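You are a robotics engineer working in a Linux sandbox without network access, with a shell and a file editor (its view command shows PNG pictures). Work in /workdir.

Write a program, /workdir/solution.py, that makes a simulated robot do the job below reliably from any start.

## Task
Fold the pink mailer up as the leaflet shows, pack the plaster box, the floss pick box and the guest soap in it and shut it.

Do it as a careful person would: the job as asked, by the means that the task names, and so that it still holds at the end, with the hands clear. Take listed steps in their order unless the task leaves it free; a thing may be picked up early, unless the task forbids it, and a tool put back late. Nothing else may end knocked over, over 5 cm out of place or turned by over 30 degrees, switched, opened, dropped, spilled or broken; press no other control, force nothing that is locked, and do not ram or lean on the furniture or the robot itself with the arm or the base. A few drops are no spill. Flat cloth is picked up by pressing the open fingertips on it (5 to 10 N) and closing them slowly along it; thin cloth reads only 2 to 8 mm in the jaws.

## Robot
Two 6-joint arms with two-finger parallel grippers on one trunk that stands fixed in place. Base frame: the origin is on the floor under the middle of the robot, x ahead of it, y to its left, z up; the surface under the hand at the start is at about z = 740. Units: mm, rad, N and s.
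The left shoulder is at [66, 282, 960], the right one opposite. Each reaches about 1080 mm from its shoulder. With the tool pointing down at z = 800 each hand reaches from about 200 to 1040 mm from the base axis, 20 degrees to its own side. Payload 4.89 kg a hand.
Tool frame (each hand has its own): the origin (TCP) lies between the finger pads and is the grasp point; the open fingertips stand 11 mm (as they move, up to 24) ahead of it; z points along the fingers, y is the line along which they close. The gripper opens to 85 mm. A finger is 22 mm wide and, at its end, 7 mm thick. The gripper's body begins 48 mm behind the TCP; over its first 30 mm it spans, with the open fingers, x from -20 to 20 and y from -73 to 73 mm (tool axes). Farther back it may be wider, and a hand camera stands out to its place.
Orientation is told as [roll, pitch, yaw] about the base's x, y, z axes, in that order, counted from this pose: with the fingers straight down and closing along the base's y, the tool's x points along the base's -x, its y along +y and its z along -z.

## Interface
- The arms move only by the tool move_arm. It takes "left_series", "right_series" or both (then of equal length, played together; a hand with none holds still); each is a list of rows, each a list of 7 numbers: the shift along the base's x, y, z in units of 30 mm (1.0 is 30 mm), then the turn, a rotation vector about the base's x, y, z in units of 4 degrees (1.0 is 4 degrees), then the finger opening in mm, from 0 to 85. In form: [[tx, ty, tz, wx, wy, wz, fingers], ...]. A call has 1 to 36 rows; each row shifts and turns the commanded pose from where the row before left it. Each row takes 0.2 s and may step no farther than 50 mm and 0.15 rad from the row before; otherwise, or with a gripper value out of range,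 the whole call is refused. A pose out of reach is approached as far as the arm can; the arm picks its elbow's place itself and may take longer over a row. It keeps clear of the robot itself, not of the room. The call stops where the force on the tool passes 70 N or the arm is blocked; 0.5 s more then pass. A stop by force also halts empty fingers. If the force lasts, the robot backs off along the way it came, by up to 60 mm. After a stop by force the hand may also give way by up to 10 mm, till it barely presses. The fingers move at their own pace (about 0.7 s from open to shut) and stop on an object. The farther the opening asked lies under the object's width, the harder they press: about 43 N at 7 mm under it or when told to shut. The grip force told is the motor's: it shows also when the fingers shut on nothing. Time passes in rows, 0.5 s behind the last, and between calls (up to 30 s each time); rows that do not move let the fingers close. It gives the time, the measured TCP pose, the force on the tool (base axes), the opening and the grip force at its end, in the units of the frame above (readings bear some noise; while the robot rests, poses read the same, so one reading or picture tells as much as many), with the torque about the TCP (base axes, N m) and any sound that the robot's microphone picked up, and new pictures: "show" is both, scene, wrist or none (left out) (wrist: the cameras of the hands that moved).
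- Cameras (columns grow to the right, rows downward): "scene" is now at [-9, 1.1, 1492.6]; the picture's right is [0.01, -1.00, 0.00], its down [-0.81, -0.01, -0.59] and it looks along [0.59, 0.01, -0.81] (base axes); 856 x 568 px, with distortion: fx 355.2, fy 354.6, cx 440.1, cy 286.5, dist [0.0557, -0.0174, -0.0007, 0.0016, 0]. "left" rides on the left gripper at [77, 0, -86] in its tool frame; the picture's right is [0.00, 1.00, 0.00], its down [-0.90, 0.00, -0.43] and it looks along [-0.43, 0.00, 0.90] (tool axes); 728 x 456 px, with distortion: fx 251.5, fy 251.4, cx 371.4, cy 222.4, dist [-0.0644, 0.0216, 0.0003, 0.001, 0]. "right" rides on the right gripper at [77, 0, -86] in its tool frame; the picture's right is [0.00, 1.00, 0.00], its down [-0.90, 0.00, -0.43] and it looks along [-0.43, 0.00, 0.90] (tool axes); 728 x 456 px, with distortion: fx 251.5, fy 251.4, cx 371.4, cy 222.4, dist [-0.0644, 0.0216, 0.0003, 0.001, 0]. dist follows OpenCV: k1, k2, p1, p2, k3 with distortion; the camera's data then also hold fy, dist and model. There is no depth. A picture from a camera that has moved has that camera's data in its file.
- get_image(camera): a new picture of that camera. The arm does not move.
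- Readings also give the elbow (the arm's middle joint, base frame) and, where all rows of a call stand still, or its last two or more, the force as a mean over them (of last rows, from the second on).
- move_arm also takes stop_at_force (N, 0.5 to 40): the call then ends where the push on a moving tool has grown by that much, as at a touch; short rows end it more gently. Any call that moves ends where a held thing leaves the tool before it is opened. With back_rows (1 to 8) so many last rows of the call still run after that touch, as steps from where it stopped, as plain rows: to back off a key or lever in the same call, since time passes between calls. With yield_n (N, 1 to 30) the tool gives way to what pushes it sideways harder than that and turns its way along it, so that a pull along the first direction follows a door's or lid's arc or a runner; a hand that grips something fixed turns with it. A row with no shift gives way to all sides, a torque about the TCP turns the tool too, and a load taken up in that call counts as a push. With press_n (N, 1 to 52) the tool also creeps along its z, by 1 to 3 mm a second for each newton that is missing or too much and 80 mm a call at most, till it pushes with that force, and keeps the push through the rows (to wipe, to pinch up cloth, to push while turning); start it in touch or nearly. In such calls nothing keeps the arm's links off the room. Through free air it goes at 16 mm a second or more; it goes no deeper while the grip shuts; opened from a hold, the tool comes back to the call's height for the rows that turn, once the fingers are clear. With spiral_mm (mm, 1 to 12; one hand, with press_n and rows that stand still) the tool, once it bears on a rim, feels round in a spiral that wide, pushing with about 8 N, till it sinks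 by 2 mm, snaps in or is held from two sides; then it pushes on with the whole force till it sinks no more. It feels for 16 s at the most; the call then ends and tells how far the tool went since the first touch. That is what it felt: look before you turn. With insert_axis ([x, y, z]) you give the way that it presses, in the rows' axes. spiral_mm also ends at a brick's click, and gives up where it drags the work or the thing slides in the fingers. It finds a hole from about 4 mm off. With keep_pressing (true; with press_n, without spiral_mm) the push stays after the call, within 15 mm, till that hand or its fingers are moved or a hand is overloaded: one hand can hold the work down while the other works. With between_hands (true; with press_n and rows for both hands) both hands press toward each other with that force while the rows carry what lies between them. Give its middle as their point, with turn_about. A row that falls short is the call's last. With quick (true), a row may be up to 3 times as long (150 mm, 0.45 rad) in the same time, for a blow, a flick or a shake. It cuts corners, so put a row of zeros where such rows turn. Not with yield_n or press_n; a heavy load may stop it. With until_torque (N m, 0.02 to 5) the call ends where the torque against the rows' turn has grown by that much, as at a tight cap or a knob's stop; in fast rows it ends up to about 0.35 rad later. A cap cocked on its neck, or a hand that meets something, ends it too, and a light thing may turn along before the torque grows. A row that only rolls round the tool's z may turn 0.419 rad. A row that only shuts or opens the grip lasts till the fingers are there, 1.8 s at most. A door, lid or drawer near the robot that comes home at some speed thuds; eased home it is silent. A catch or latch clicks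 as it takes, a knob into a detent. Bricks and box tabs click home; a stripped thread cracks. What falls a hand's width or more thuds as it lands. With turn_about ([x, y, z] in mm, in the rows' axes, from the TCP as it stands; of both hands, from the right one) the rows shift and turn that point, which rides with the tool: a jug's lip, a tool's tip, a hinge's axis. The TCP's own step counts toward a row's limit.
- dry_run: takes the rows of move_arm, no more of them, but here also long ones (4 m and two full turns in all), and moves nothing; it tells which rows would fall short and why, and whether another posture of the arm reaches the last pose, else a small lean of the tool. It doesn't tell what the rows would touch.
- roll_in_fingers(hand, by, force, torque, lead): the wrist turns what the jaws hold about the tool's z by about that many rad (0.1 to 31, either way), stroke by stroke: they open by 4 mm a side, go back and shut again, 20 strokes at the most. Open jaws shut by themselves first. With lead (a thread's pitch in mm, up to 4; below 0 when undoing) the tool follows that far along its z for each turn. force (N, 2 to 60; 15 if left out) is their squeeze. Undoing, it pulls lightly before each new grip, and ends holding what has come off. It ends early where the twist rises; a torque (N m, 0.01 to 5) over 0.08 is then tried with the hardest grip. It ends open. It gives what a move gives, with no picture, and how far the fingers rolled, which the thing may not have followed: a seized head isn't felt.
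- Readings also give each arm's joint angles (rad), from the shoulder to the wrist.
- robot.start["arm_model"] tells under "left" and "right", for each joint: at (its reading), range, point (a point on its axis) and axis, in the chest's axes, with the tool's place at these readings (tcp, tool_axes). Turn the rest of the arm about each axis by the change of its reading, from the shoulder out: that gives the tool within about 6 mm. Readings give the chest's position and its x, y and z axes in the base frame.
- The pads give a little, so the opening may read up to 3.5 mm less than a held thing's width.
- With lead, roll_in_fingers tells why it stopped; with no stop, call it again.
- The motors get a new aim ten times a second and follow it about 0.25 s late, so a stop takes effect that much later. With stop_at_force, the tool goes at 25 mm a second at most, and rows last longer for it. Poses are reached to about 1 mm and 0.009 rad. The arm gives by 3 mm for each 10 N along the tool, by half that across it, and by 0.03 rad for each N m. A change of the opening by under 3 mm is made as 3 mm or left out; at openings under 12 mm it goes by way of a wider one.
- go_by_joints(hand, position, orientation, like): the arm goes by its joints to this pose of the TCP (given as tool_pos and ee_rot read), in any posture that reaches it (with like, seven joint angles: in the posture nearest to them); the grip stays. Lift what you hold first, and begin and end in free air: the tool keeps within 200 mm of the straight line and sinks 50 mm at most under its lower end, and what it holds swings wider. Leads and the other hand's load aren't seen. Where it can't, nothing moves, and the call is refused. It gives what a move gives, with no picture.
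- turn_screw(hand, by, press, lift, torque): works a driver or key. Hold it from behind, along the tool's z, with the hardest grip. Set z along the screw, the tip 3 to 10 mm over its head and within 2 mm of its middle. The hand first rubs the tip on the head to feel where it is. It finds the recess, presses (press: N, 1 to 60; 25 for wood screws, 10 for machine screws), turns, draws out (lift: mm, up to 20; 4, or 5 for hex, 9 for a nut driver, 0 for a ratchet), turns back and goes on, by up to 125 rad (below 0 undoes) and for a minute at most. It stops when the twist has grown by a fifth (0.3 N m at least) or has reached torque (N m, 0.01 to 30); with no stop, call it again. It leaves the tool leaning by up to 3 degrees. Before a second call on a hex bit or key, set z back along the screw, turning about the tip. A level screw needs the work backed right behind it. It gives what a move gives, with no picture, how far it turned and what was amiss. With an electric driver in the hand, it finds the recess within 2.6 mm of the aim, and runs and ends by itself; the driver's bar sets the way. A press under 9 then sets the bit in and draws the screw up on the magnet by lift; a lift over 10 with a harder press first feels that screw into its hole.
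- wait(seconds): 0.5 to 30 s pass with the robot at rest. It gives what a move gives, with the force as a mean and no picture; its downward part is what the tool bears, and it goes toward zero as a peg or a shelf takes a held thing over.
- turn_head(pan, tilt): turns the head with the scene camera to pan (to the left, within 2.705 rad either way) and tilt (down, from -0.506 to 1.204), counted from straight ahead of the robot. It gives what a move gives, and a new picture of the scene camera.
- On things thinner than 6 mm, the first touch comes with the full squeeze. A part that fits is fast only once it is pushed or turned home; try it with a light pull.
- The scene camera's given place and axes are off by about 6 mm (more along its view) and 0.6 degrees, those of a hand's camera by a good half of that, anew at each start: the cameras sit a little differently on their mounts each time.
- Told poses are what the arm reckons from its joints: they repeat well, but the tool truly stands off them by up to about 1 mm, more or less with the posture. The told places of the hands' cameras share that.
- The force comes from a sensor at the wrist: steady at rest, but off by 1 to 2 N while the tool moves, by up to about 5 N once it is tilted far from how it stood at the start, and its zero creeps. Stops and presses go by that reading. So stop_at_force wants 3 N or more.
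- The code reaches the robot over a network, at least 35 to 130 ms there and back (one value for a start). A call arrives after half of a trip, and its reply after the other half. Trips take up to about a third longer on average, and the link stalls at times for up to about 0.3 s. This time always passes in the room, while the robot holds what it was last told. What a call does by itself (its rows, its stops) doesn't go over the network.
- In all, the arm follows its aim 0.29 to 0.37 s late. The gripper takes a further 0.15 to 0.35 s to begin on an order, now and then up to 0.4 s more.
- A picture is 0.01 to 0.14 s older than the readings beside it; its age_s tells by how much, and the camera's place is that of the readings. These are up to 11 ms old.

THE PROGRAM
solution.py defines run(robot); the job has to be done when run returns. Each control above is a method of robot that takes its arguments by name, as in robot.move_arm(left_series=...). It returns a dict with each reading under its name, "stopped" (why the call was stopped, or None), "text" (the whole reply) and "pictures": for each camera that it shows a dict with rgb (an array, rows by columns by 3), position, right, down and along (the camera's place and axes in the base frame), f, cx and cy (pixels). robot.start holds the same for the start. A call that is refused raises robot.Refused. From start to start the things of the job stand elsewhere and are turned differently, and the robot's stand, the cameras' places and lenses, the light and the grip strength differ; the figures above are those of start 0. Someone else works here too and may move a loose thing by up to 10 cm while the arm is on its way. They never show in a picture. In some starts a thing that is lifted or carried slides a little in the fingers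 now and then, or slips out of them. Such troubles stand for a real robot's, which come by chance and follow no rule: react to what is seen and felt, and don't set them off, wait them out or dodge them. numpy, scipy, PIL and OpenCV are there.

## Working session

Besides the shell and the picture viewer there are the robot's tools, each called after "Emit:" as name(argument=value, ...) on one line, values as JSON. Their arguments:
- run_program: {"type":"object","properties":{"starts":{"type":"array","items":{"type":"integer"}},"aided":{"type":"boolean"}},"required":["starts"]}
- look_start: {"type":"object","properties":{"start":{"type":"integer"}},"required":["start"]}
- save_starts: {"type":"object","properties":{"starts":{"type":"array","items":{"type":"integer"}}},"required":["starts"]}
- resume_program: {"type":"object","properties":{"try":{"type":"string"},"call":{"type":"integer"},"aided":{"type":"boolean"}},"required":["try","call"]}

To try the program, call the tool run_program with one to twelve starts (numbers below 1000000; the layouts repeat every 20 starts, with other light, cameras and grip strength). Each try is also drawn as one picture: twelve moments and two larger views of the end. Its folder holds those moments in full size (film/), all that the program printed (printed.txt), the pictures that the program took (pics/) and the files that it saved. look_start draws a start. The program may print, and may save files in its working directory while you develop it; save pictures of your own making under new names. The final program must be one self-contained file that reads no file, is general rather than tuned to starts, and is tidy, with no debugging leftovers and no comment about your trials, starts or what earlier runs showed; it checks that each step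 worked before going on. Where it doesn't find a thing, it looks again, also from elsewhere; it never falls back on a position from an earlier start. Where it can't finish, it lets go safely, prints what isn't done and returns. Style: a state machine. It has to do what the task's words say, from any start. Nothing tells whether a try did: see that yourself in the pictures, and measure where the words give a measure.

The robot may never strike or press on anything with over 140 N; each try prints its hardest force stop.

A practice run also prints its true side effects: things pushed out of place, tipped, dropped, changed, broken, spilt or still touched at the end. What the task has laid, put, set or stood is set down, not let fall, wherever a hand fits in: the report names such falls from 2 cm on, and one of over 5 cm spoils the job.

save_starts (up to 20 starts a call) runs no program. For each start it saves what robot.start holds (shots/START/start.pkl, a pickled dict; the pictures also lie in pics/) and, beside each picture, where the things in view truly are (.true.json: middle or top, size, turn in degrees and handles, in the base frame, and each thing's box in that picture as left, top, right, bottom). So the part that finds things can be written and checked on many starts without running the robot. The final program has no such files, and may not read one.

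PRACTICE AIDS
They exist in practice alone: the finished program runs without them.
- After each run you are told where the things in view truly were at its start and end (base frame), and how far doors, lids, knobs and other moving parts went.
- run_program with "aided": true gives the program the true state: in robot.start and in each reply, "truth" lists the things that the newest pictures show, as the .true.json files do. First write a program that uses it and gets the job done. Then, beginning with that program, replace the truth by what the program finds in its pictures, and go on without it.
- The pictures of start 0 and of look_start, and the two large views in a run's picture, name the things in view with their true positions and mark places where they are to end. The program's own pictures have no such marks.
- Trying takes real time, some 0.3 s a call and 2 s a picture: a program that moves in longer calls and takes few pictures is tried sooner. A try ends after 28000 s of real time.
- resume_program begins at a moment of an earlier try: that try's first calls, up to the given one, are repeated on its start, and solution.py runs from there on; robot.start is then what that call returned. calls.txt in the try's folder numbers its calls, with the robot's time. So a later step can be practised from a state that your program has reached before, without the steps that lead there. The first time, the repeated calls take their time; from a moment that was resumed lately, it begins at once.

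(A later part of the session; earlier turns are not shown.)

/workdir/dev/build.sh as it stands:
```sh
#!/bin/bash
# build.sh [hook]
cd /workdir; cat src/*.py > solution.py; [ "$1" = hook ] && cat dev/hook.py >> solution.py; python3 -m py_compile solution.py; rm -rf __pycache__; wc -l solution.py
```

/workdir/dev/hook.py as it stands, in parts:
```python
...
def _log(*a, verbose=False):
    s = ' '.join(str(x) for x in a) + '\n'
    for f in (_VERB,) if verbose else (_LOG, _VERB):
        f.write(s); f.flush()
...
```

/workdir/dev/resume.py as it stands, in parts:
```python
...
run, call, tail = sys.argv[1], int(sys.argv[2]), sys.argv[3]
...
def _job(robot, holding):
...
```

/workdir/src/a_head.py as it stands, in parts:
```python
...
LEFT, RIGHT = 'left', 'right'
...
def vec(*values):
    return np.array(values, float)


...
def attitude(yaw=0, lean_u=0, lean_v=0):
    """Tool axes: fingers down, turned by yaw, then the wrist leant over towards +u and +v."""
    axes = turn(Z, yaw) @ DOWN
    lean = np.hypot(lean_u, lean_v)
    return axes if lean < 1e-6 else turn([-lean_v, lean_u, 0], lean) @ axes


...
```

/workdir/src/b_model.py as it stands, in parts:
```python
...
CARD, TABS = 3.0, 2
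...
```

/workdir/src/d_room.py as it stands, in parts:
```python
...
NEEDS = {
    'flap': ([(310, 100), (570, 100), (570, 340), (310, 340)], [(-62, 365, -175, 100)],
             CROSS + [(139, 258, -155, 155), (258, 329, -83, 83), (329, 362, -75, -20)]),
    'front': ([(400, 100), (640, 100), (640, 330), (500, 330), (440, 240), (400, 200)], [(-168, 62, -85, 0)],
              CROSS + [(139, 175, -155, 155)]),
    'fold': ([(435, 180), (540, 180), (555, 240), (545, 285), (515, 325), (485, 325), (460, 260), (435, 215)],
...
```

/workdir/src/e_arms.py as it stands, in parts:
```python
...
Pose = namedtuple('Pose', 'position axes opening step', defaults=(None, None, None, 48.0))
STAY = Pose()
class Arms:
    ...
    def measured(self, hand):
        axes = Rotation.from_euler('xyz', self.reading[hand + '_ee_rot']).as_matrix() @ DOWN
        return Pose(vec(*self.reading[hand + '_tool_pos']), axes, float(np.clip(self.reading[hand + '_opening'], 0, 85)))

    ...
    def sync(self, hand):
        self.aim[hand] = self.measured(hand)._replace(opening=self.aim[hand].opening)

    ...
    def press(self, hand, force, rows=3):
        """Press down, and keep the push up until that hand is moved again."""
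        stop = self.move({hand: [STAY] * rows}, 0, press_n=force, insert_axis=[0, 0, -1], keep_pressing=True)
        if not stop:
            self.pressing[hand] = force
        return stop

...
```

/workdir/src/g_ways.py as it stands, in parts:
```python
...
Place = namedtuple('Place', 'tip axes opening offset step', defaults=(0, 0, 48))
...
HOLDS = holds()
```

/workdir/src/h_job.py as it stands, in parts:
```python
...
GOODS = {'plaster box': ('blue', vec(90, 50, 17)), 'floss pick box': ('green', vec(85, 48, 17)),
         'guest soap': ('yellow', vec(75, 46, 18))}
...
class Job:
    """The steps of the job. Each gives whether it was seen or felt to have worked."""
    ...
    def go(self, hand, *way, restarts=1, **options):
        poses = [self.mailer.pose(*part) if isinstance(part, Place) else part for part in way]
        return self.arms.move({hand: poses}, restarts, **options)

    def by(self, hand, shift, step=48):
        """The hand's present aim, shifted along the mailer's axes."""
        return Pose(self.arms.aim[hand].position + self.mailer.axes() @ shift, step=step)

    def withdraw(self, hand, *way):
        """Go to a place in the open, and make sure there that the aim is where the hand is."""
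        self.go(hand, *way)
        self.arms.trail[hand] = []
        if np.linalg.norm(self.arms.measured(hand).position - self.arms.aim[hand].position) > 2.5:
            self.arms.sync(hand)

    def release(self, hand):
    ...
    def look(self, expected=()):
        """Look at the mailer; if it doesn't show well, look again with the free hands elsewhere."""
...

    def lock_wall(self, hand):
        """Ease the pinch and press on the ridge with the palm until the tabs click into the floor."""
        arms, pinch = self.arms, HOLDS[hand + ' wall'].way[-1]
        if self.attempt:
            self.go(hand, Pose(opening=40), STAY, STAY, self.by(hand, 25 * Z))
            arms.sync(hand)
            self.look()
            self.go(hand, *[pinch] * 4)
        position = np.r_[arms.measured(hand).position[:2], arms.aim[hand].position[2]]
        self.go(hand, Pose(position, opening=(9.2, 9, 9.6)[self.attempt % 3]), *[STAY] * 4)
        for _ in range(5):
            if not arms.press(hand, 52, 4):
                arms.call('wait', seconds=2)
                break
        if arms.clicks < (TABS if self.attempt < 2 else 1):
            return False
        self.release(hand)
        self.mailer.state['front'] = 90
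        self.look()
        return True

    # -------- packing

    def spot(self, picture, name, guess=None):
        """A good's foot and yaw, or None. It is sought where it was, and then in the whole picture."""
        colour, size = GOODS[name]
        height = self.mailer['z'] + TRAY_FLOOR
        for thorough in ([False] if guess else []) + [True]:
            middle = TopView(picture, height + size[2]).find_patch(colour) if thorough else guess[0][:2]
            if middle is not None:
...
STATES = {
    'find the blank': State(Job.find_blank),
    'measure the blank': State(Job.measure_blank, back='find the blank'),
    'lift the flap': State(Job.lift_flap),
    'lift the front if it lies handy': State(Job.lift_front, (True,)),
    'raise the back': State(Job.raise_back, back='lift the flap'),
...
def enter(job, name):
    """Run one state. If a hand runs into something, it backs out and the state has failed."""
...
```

```bash
cd /workdir; python3 - <<'E'
p='src/h_job.py'; s=open(p).read()
old=s[s.index("    def lock_wall"):s.index("    # -------- packing")]
new='''    def press_ridge(self, hand, opening):
        """Ease the pinch on a side wall to this opening, and press on its ridge with the palm."""
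        arms = self.arms
        self.go(hand, Pose(np.r_[arms.measured(hand).position[:2], arms.aim[hand].position[2]], opening=opening), *[STAY] * 4)
        for _ in range(5):
            if not arms.press(hand, 52, 4):
                arms.call('wait', seconds=2)
                break

    def lock_wall(self, hand):
        """Guide the tabs into the floor's slots until they click, then push them home with the fingers loose."""
        if self.attempt:
            self.go(hand, Pose(opening=40), STAY, STAY, self.by(hand, 25 * Z))
            self.arms.sync(hand)
            self.look()
            self.go(hand, *[HOLDS[hand + ' wall'].way[-1]] * 4)
        self.press_ridge(hand, (9.2, 9, 9.6)[self.attempt % 3])
        if self.arms.clicks < (TABS if self.attempt < 2 else 1):
            return False
        self.press_ridge(hand, 16)
        self.release(hand)
        self.mailer.state['front'] = 90
        self.look()
        return True

'''
s=s.replace(old,new); open(p,'w').write(s)
E
cat > dev/t5.py <<'E'
_make_room = Job.make_room
class _Room(Room):
    def __init__(self): pass
    def margin(self, need, centres): return np.array([cv2.pointPolygonTest(np.float32(NEEDS[need][0]), tuple(c), True) for c in centres])
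    def route(self, state, site): return [vec(*site, 0)]
def run(robot):
  try:
    job = _job(robot, {}); self = job; Job.make_room = _make_room; job.room = _Room()
    job.packed = ['plaster box', 'floss pick box']; job.goods = dict.fromkeys(GOODS)
    self.withdraw(RIGHT, Pose(opening=60), STAY, self.by(RIGHT, vec(-10, 0, 22), 30))
    self.withdraw(RIGHT, Place(vec(-20, -200, 150), attitude(0, -7), 60))
    names, failures = list(STATES), Counter(); index = names.index('pick the guest soap')
    while index < len(names):
        name, back = names[index], STATES[names[index]].back
        job.attempt = failures[name]
        if enter(job, name):
            index += 1; continue
        failures[name] += 1
        if failures[name] == 4: break
        index = names.index(back or name)
  except Exception: _log(traceback.format_exc())
E
python3 dev/resume.py 028_start606 210 dev/t5.py
```

```text
1583 solution.py
```

Emit:
resume_program(try="028_start606", call=210)

```text
start 606: the program ran to its end; ended at 510 s after 79 calls; force stops 0; side effects: none; picture: runs/030_start606/film.png
truly, at the start (base frame, mm): pink mailer middle [484.0, 138.0, 741.0], turned -128.0 degrees; plaster box middle [554.0, -440.0, 752.0], turned -15.0 degrees; pink mailer inside top [487.0, 135.0, 743.0], turned -128.0 degrees; floss pick box middle [571.0, -359.0, 752.0], turned -12.0 degrees; guest soap middle [589.0, -278.0, 753.0], turned -9.0 degrees; order tray middle [571.0, -359.0, 746.0], turned -12.0 degrees; grey tub middle [568.0, -625.0, 760.0], turned -90.0 degrees; pink mailer back wall middle [563.0, 77.0, 741.0], turned to -0.0 degrees (shut 90.0, open 0.0); pink mailer lid middle [641.0, 17.0, 741.0], turned to 0.0 degrees (shut 90.0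, open 0.0); security tag middle [398.0, -640.0, 750.0], turned -110.0 degrees; pink mailer right back ear middle [487.0, -20.0, 741.0], turned to 0.0 degrees (shut 90.0, open 0.0); pink mailer left back ear middle [637.0, 175.0, 741.0], turned to 0.0 degrees (shut 90.0, open 0.0); pink mailer right lid wing middle [570.0, -75.0, 741.0], turned to 0.0 degrees (shut 90.0, open 0.0); pink mailer left lid wing middle [712.0, 109.0, 741.0], turned to 0.0 degrees (shut 90.0, open 0.0); pink mailer right outer wall middle [400.0, 29.0, 741.0], turned to -0.0 degrees (shut 90.0, open 0.0); pink mailer left outer wall middle [567.0, 246.0, 741.0], turned to 0.0 degrees (shut 90.0, open 0.0)
truly, at the end (base frame, mm): pink mailer middle [481.0, 332.0, 741.0], turned -90.0 degrees; pink mailer left wall top middle [481.0, 427.0, 818.0], turned to 92.2 degrees (shut 90.0, open 0.0); pink mailer right wall top middle [481.0, 237.0, 818.0], turned to 93.4 degrees (shut 90.0, open 0.0); pink mailer left lid wing middle [479.0, 419.0, 797.0], turned to 90.9 degrees (shut 90.0, open 0.0); pink mailer left outer wall middle [481.0, 431.0, 780.0], turned to 89.7 degrees (shut 90.0, open 0.0); pink mailer right lid wing middle [479.0, 248.0, 797.0], turned to 96.2 degrees (shut 90.0, open 0.0); pink mailer right outer wall middle [481.0, 234.0, 780.0], turned to 89.7 degrees (shut 90.0, open 0.0); pink mailer left inner wall middle [481.0, 424.0, 780.0], turned to 87.3 degrees (shut 90.0, open 0.0); pink mailer lid middle [482.0, 332.0, 826.0], turned to 82.3 degrees (shut 90.0, open 0.0); pink mailer back wall middle [542.0, 332.0, 780.0], turned to 91.0 degrees (shut 90.0, open 0.0); pink mailer tuck flap middle [423.0, 332.0, 797.0], turned to 96.7 degrees (shut 90.0, open 0.0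); pink mailer front wall middle [420.0, 332.0, 780.0], turned to 89.6 degrees (shut 90.0, open 0.0)
truly, parts that move: pink mailer back wall turns from 90 (shut) to 0 (open) degrees: -0 at the start, -0 to 152 on the way, 91 at the end; pink mailer lid turns from 90 (shut) to 0 (open) degrees: 0 at the start, -1.4 to 82.4 on the way, 82.3 at the end; pink mailer right back ear turns from 90 (shut) to 0 (open) degrees: 0 at the start, -42.8 to 161.1 on the way, 90 at the end; pink mailer left back ear turns from 90 (shut) to 0 (open) degrees: 0 at the start, -42.8 to 156 on the way, 89.5 at the end; pink mailer right lid wing turns from 90 (shut) to 0 (open) degrees: 0 at the start, 0 to 172 on the way, 96.2 at the end; pink mailer left lid wing turns from 90 (shut) to 0 (open) degrees: 0 at the start, -1.4 to 172 on the way, 90.9 at the end; pink mailer right outer wall turns from 90 (shut) to 0 (open) degrees: -0 at the start, -0.1 to 90.4 on the way, 89.7 at the end; pink mailer left outer wall turns from 90 (shut) to 0 (open) degrees: 0 at the start, 0 to 90.4 on the way, 89.7 at the end
```

```bash
cd /workdir; cut -c1-200 runs/030_start606/verbose.txt
```

```text
    1 t=375 m3  r[-18.9 -52.3 129.9] e[-0.2 -0.7 -0.2] F[-0.4  0.6 -0.5] o60.8/0  
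    2 t=377 m4  r[ -20.4 -199.8  149.9] e[-0.4  0.1 -0.3] F[-0.5  0.7 -0.1] o60.8/0  
pick the guest soap t=377
    3 t=380 m9  r[ 100.2 -456.9  241.2] e[-0.3  0.2  0.1] F[-1.   0.4 -0.1] o60.8/0  
  #4 right guest (([464.5,  94.5]), -3)
    5 t=383 m12  l[-18.   95.4  17.5] e[-0.1 -0.1  0.2] F[-0.5 -0.   1.5] o9.6/33  
    6 t=384 m3 press,inser,keep_ l[-18.1  95.3  17.3] e[-0.2 -0.3  0. ] F[-5.7 -0.4 25.7] o9.2/33  
  #9 M479,231,-2.6 630/60 0.2s  
    10 t=388 m6  r[  19.9 -220.2  170.4] e[-0.2 -0.2  0.4] F[ 0.4 -0.4  0.6] o0.0/26  
    11 t=390 m9 press,inser l[-16.8  94.3  17.1] e[ 1.1 -1.1 -0.2] F[ 0.6 -6.7 13.3] o9.2/33  
  #14 M480,329,-0.7 859/53 0.2s  
    15 t=394 m6  l[-19.1  97.7 117.6] e[-0.8  1.7 -5. ] F[-0.5 -0.6 -0.1] o45.2/0  
    16 t=395 m4  l[-29.8 189.6 150.6] e[ 0.1 -0.5  0.6] F[ 0.6  0.5 -0.2] o45.2/0  
    17 t=397 m2  l[ 20.  220.  170.3] e[-0.1 -0.   0.3] F[-0.1 -0.2  0. ] o0.0/27  
  FAILED
pick the guest soap (again 1) t=397
    18 t=400 m7  r[  87.5 -558.4  235.4] e[ 0.8 -0.1 -0.3] F[-0.7  0.4  0.1] o0.0/25  
  #19 right guest (([464.5,  95.5]), -2)
    20 t=402 m8  r[ -13.3 -233.8  127.5] e[-0.2  0.2 -0.4] F[-0.5 -0.2  0. ] o64.8/0  
  #21 right guest (([463., 102.]), -2)
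    22 t=404 m2  r[ -14.4 -227.1   46. ] e[0.3 0.4 0.1] F[-0.3 -0.   0.1] o64.8/0  
  #23 right guest (([462.5, 102. ]), -2)
    24 t=407 m6 stop_ r[ -15.3 -227.    11.7] e[-0.1  0.5 -0.2] F[-1.3  0.2  0.1] o64.8/0  
    25 t=410 m5  r[ -14.8 -227.8    7.8] e[-0.  -0.3 -0.2] F[-1.   0.4  0.1] o46.0/18  
    26 t=411 m3  r[ -15.2 -227.4   51.7] e[-0.4  0.1 -0.3] F[-1.   0.2 -1.1] o46.0/18  
pack the guest soap t=411
    27 t=412 m1  r[ -10.8 -250.3   51.9] e[-0.8 -0.3 -0.1] F[-0.8  0.5 -0.9] o46.0/18  
  #30 M480,330,0.0 1061/18 0.2s  
    31 t=415 m10  r[ -9.4  -0.7 105. ] e[-1.3 -0.7 -0. ] F[-0.4 -0.4 -0.7] o46.0/18  
    32 t=418 m9 stop_ r[ 2.1 -0.5 63.1] e[-0.9 -0.5  0.1] F[-0.6  0.5 -0.4] o46.0/17  
    33 t=421 m36 stop_ r[ 2.3  0.  44.9] e[-0.7  0.  35.3] F[-0.9  0.5  0.9] o46.0/18 in row 10 (right hand): changed by as much as was asked 
    34 t=423 m5  r[ -7.8  -0.3 127.8] e[ 0.3 -0.3 -0. ] F[-0.4  0.  -0.4] o60.4/0  
    35 t=424 m1  r[-10.6  -0.5 127.6] e[-0.2 -0.5 -0.2] F[-0.6  0.2 -0.4] o60.4/0  
  #36 in box True
    37 t=426 m5  r[ -20.5 -200.3  152.2] e[-0.1 -0.4 -0.6] F[-0.7  0.8 -0.2] o60.4/0  
fold the flap t=426
    38 t=430 m16  l[-18.  103.   83.8] e[-0.  -0.3 -0.1] F[ 0.2 -0.   0.1] o56.4/0  
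    39 t=432 m3 press,inser,keep_ l[-17.4 103.2  76.7] e[ 0.7  0.  -7.7] F[-2.7 -2.  30.4] o58.4/9  
  #42 M480,330,-0.2 831/43 0.3s  
    43 t=440 m33  r[  7.8 -31.  161.8] e[-1.9 -1.   2.2] F[-1.6 -0.6  2.4] o13.6/0 in row 33 (right hand): the held thing left the tool 
    44 t=441 m1  r[  9.3 -30.  159.6] e[-0.5 -0.  -0.1] F[-1.8 -0.9  3.1] o13.6/0  
    45 t=444 m11  r[  44.8 -215.2  229.9] e[-0.2 -0.2 -0.2] F[ 0.3 -0.5  1. ] o60.4/0  
  #48 M480,330,-0.0 flap=69 886/31 0.4s  
fold the right wing t=444
    49 t=451 m24  r[ 58.9 -45.2 123. ] e[-0.  -2.4  0.9] F[-0.4 -3.   0.9] o9.2/0 in row 24 (right hand): the held thing left the tool 
    50 t=453 m1  r[ 59.8 -44.3 123.1] e[ 0.8 -1.5  1. ] F[ 1.  -6.4  4.5] o8.4/4  
    51 t=456 m10  r[  45.1 -214.4  229.3] e[ 0.1  0.5 -0.6] F[ 0.1 -0.2  0.7] o59.6/0  
  #54 M481,331,0.8 rwi=92 984/20 0.4s  
fold the left wing t=456
    55 t=463 m25  r[ -16.8 -102.9   83. ] e[ 1.3  0.4 -0.7] F[-0.1 -0.5  0.8] o55.6/0  
    56 t=464 m3 press,inser,keep_ r[ -16.3 -101.9   76.2] e[ 1.7  1.3 -8. ] F[-2.1 -2.8 20.2] o57.6/5  
  #59 M480,331,-0.2 705/30 0.3s  
    60 t=466 m1  l[-19.  102.4 109.3] e[ -1.5  -0.7 -10.2] F[ 0.4  0.1 -0.7] o55.6/0 in row 1 (left hand): the held thing left the tool 
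    61 t=467 m1  l[-17.5 103.1 119.4] e[ 0.   0.  -0.1] F[ 0.2 -0.5  0.1] o55.6/0  
    62 t=470 m12  l[-30.2 220.2 150.1] e[-0.2  0.3  0.1] F[ 0.6 -0.3 -0.1] o55.6/0  
    63 t=478 m34  l[ 58.6  43.9 122.5] e[-0.6  1.1  0.4] F[0.5 7.5 0.8] o9.2/4  
    64 t=481 m10  l[ 44.7 214.2 230.1] e[-0.3 -0.7  0.1] F[ 0.3 -0.2 -0.6] o60.0/0  
  #67 M481,331,-0.4 lwi=90 904/23 0.4s  
shut the lid t=481
    68 t=489 m35  l[-21.3  14.5  98.2] e[-1.5 -0.4  1.9] F[-3.8  1.7  4.7] o60.8/4  
    69 t=493 m21  l[-76.6  13.9  75. ] e[ 1.7 -1.1 15.7] F[0.3 1.5 0.6] o85.2/1  
    70 t=496 m10  l[-59.  199.6 204.8] e[ 0.9 -0.3 14.9] F[ 0.3 -0.7 -0.2] o84.8/0  
    71 t=499 m11  l[ 20.3 219.5 169.9] e[ 0.3 -0.4 -0.1] F[ 0.1  0.3 -0.6] o0.0/26  
    72 t=500 m1  r[ -14.3 -103.9  103.1] e[ -0.5  -0.9 -16.8] F[-0.2 -0.2  0.3] o55.6/0 in row 1 (right hand): the held thing left the tool 
    73 t=502 m1  r[ -14.  -103.9  119.8] e[-0.2 -0.9 -0.1] F[-0.4 -0.3  0.4] o55.6/0  
    74 t=505 m12  r[ -29.7 -219.9  150.2] e[0.4 0.1 0.2] F[-0.3 -0.4  0.2] o55.6/0  
    75 t=507 m2  r[  19.7 -219.9  170.8] e[-0.1  0.1  0.8] F[-0.2 -0.4  0.4] o0.0/24  
    76 t=509 w0 secon l[ 20.8 219.8 169.5] e[ 0.8 -0.1 -0.5] F[ 0.5 -0.1  0. ] o0.0/26 | r[  19.7 -219.8  170.8] e[-0.1  0.2  0.8] F[-0.3 -0.2  0.5] o0.0/25  
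  #79 M481,331,-0.0 lid=84 flap=93 1472/14 0.5s  
```

```bash
cd /workdir; for d in runs/023_* runs/028_*; do awk '/^shut the lid/{f=1} f' $d/verbose.txt | grep -E "m21|lid=|heard" | cut -c1-110 | tr '\n' ' ' | sed 's/  */ /g'; echo; done; sed -n 1,54p dev/fake2.py
```

```text
 275 t=462 m21 l[-79.3 14.1 60.2] e[-1. -0.9 0.9] F[-1.2 1.4 1. ] o85.1/0 #285 M456,227,1.2 lid=108 flap=89 1331/17 0.5s 

 270 t=449 m21 l[-77.9 14.4 59.9] e[ 0.4 -0.6 0.7] F[ 0.9 -2. 2.6] o85.1/1 #280 M493,302,-0.6 lid=87 flap=90 1506/16 0.5s 
 254 t=436 m21 l[-78.6 15.2 59.9] e[-0.3 0.3 0.7] F[-0.8 1.9 1.3] o85.2/1 #264 M462,242,1.2 lid=102 flap=89 1282/10 0.5s 
 290 t=492 m21 l[-79.5 14.5 59.5] e[-1.1 -0.4 0.3] F[0.3 0.9 0.6] o85.1/1 #300 M493,237,-5.4 lid=109 flap=89 1383/9 0.5s 
 264 t=450 m21 l[-78.7 15.2 59.9] e[-0.4 0.2 0.7] F[0.3 1.1 1.4] o85.3/0 #274 M519,229,-4.5 lid=102 flap=89 1345/6 0.5s 
 253 t=464 m21 l[-78.8 14.8 60.1] e[-0.5 -0.2 0.8] F[-1.2 0.7 3.7] o85.6/1 #263 M534,244,1.5 lid=87 flap=89 1475/20 0.4s 
 241 t=431 m21 l[-78.4 16.3 60.3] e[-0.1 1.3 1. ] F[-1.5 0.6 3.1] o85.3/1 #251 M469,255,-2.6 lid=88 flap=89 1485/15 0.5s 
 276 t=480 m21 l[-79.1 15. 59.4] e[-0.7 -0.1 0.2] F[ 1.8 -0.2 2.1] o85.2/0 #286 M499,238,-4.5 lid=97 flap=89 1353/9 0.5s 
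 258 t=447 m21 l[-78.5 15.2 60. ] e[-0.2 0.2 0.7] F[1.8 0.9 3.2] o85.2/1 #268 M493,235,-1.8 lid=97 flap=89 1355/12 0.5s 
 265 t=477 m21 l[-77.9 14.3 60. ] e[ 0.4 -0.7 0.8] F[-0.8 -0.4 1.2] o85.3/0 #275 M507,233,-0.7 lid=87 flap=89 1459/15 0.5s 
 239 t=436 m21 l[-77.9 14.3 59.7] e[ 0.4 -0.7 0.4] F[-1.6 1.4 1.2] o85.2/0 #249 M481,267,-0.3 lid=87 flap=89 1156/19 0.5s 
 278 t=469 m21 l[-77.5 14.4 60.2] e[ 0.8 -0.6 1. ] F[-1.2 -0. 5.7] o85.5/0 #288 M499,301,-0.7 lid=97 flap=89 1357/9 0.5s 
 242 t=443 m21 l[-77.7 15.1 59.6] e[0.5 0.1 0.4] F[-0.9 0.9 5. ] o85.1/1 #252 M470,258,-0.8 lid=108 flap=89 1285/12 0.5s 
 264 t=460 m21 l[-79.1 14.9 60.8] e[-0.8 -0.1 1.5] F[1. 0. 6.5] o85.1/0 #274 M519,303,0.2 lid=99 flap=89 1361/14 0.5s 

 272 t=471 m21 l[-77.9 15.4 60. ] e[0.4 0.4 0.7] F[0.1 0.1 3.2] o85.3/1 #282 M508,269,0.6 lid=92 flap=83 1419/8 0.5s 
 250 t=445 m21 l[-78.5 15.2 59.7] e[-0.1 0.2 0.5] F[-2. 0.4 3.9] o85.1/0 #260 M489,247,1.5 lid=87 flap=90 1479/8 0.5s 
 281 t=498 m21 l[-79.4 15.1 60.1] e[-1.1 0.1 0.9] F[ 1.1 -0.1 1.9] o85.1/1 #291 M481,245,-1.4 lid=87 flap=90 1435/16 0.5s 
 256 t=441 m21 l[-78.4 14.6 59.3] e[-0.1 -0.4 0. ] F[2.2 0.3 2.9] o85.1/1 #266 M500,240,-2.3 lid=96 flap=82 1505/11 0.5s 
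 269 t=470 m21 l[-78.3 14.9 60. ] e[ 0. -0. 0.8] F[-0.4 0.3 6.3] o85.1/1 #279 M494,299,0.7 lid=102 flap=89 1338/10 0.5s 
 281 t=474 m21 l[-78.2 15.8 60. ] e[0.2 0.8 0.8] F[-1.5 2.2 3.3] o85.1/0 #291 M533,245,-0.3 lid=105 flap=89 1287/11 0.5s 
 250 t=455 m21 l[-79.1 14.8 59.9] e[-0.8 -0.2 0.7] F[0. 0.9 2.4] o85.1/0 #260 M521,243,0.3 lid=87 flap=90 1442/15 0.5s 
 255 t=469 m21 l[-78.7 14.8 59.8] e[-0.4 -0.2 0.6] F[-0.6 -0.7 1. ] o85.3/0 #265 M519,283,1.4 lid=87 flap=92 1463/12 0.6s 
"""offline flow, reach and clearance check: python3 dev/fake2.py layout [v]"""
import sys,os,glob,json,io,contextlib
sys.path.insert(0,'/workdir/dev')
from fake import Fake
n=int(sys.argv[1]); verbose=len(sys.argv)>2
exec(''.join(open(f).read() for f in sorted(glob.glob('/workdir/src/*.py'))))
np.set_printoptions(precision=0,suppress=True,linewidth=200)
import cv2
def gripper(p,R,o):
    pts=[];t=tip_ahead(o)
    for d,xh,yh in((0,11,7),(20,11,10),(38,11,20),(51,19.5,32),(70,19.5,48),(87,19.5,61)):
        y=yh+o/2*max(0.15,1-d/87)
        for sy in(-1,1):
            for sx in(-1,1): pts+=[(sx*xh,sy*y,t-d)]+([(sx*xh,sy*o/2,t-d)] if d<45 else [])
    nf=len([q for q in pts if q[2]>t-45])
    for d in(52,80,110,140,170,200,240):
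        pts+=[(41*cos(a),41*sin(a),-d) for a in range(0,360,30)]
    pts+=[(77+a,b,-95+c) for a in(-20,20) for b in(-21,0,21) for c in(-18,18)]
    pts=np.array(pts); return p+pts@R.T,pts[:,2]>t-45
def clearance(P,state):
    best=(1e9,'')
    for name,(axes,shift) in panel_frames(state).items():
        q=(P-shift)@axes; poly=np.float32(PANELS[name][3])
        for a in q[np.abs(q[:,2])<30]:
            d=max(-cv2.pointPolygonTest(poly,(float(a[0]),float(a[1])),True),0)
            best=min(best,(np.hypot(d,a[2]-1.5),name))
    return best
class F2(Fake):
    def reply(s,stopped=None):
        r=Fake.reply(s,stopped); r['right_finger_force']=20
        if s.click: r['text']='heard: click, click'; s.click=False
        for h in HANDS:
            if s.o[h]==0 and cur[0].startswith('roll '+'the '+h): r[h+'_opening']=9.3
        return r
    click=False
    def move_arm(s,**k):
        i=len(s.trace); buf=io.StringIO()
        if k.get('stop_at_force')==6: del k['stop_at_force']
        if k.get('press_n')==52 and 'lock' in cur[0]: s.click=True
        with contextlib.redirect_stdout(buf): r=Fake.move_arm(s,**k)
        if k.get('press_n')==10 and 'measure' in cur[0]:
            for h in HANDS: s.p[h][2]=job[0].on_card(h,(0,150*SIDE[h])).position[2]-job[0].mailer['z']+740
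            r=s.reply()
        if buf.getvalue(): print('  ',cur[0],buf.getvalue()[:170].strip())
        if verbose:
            for h in HANDS:
                if h+'_series' in k:
                    out=''
                    for j,tr in enumerate(s.trace[i:]):
                        P,fing=gripper(*tr[h][:3]); a=clearance(P[fing],job[0].mailer.state); b=clearance(P[~fing],job[0].mailer.state)
                        out+='B' if b[0]<8 else 'f' if a[0]<6 else '.'
                    print('%-28s'%cur[0],h[0],out,job[0].mailer.local(job[0].arms.tip(h)))
        return r
cur=[''];job=[None]
```

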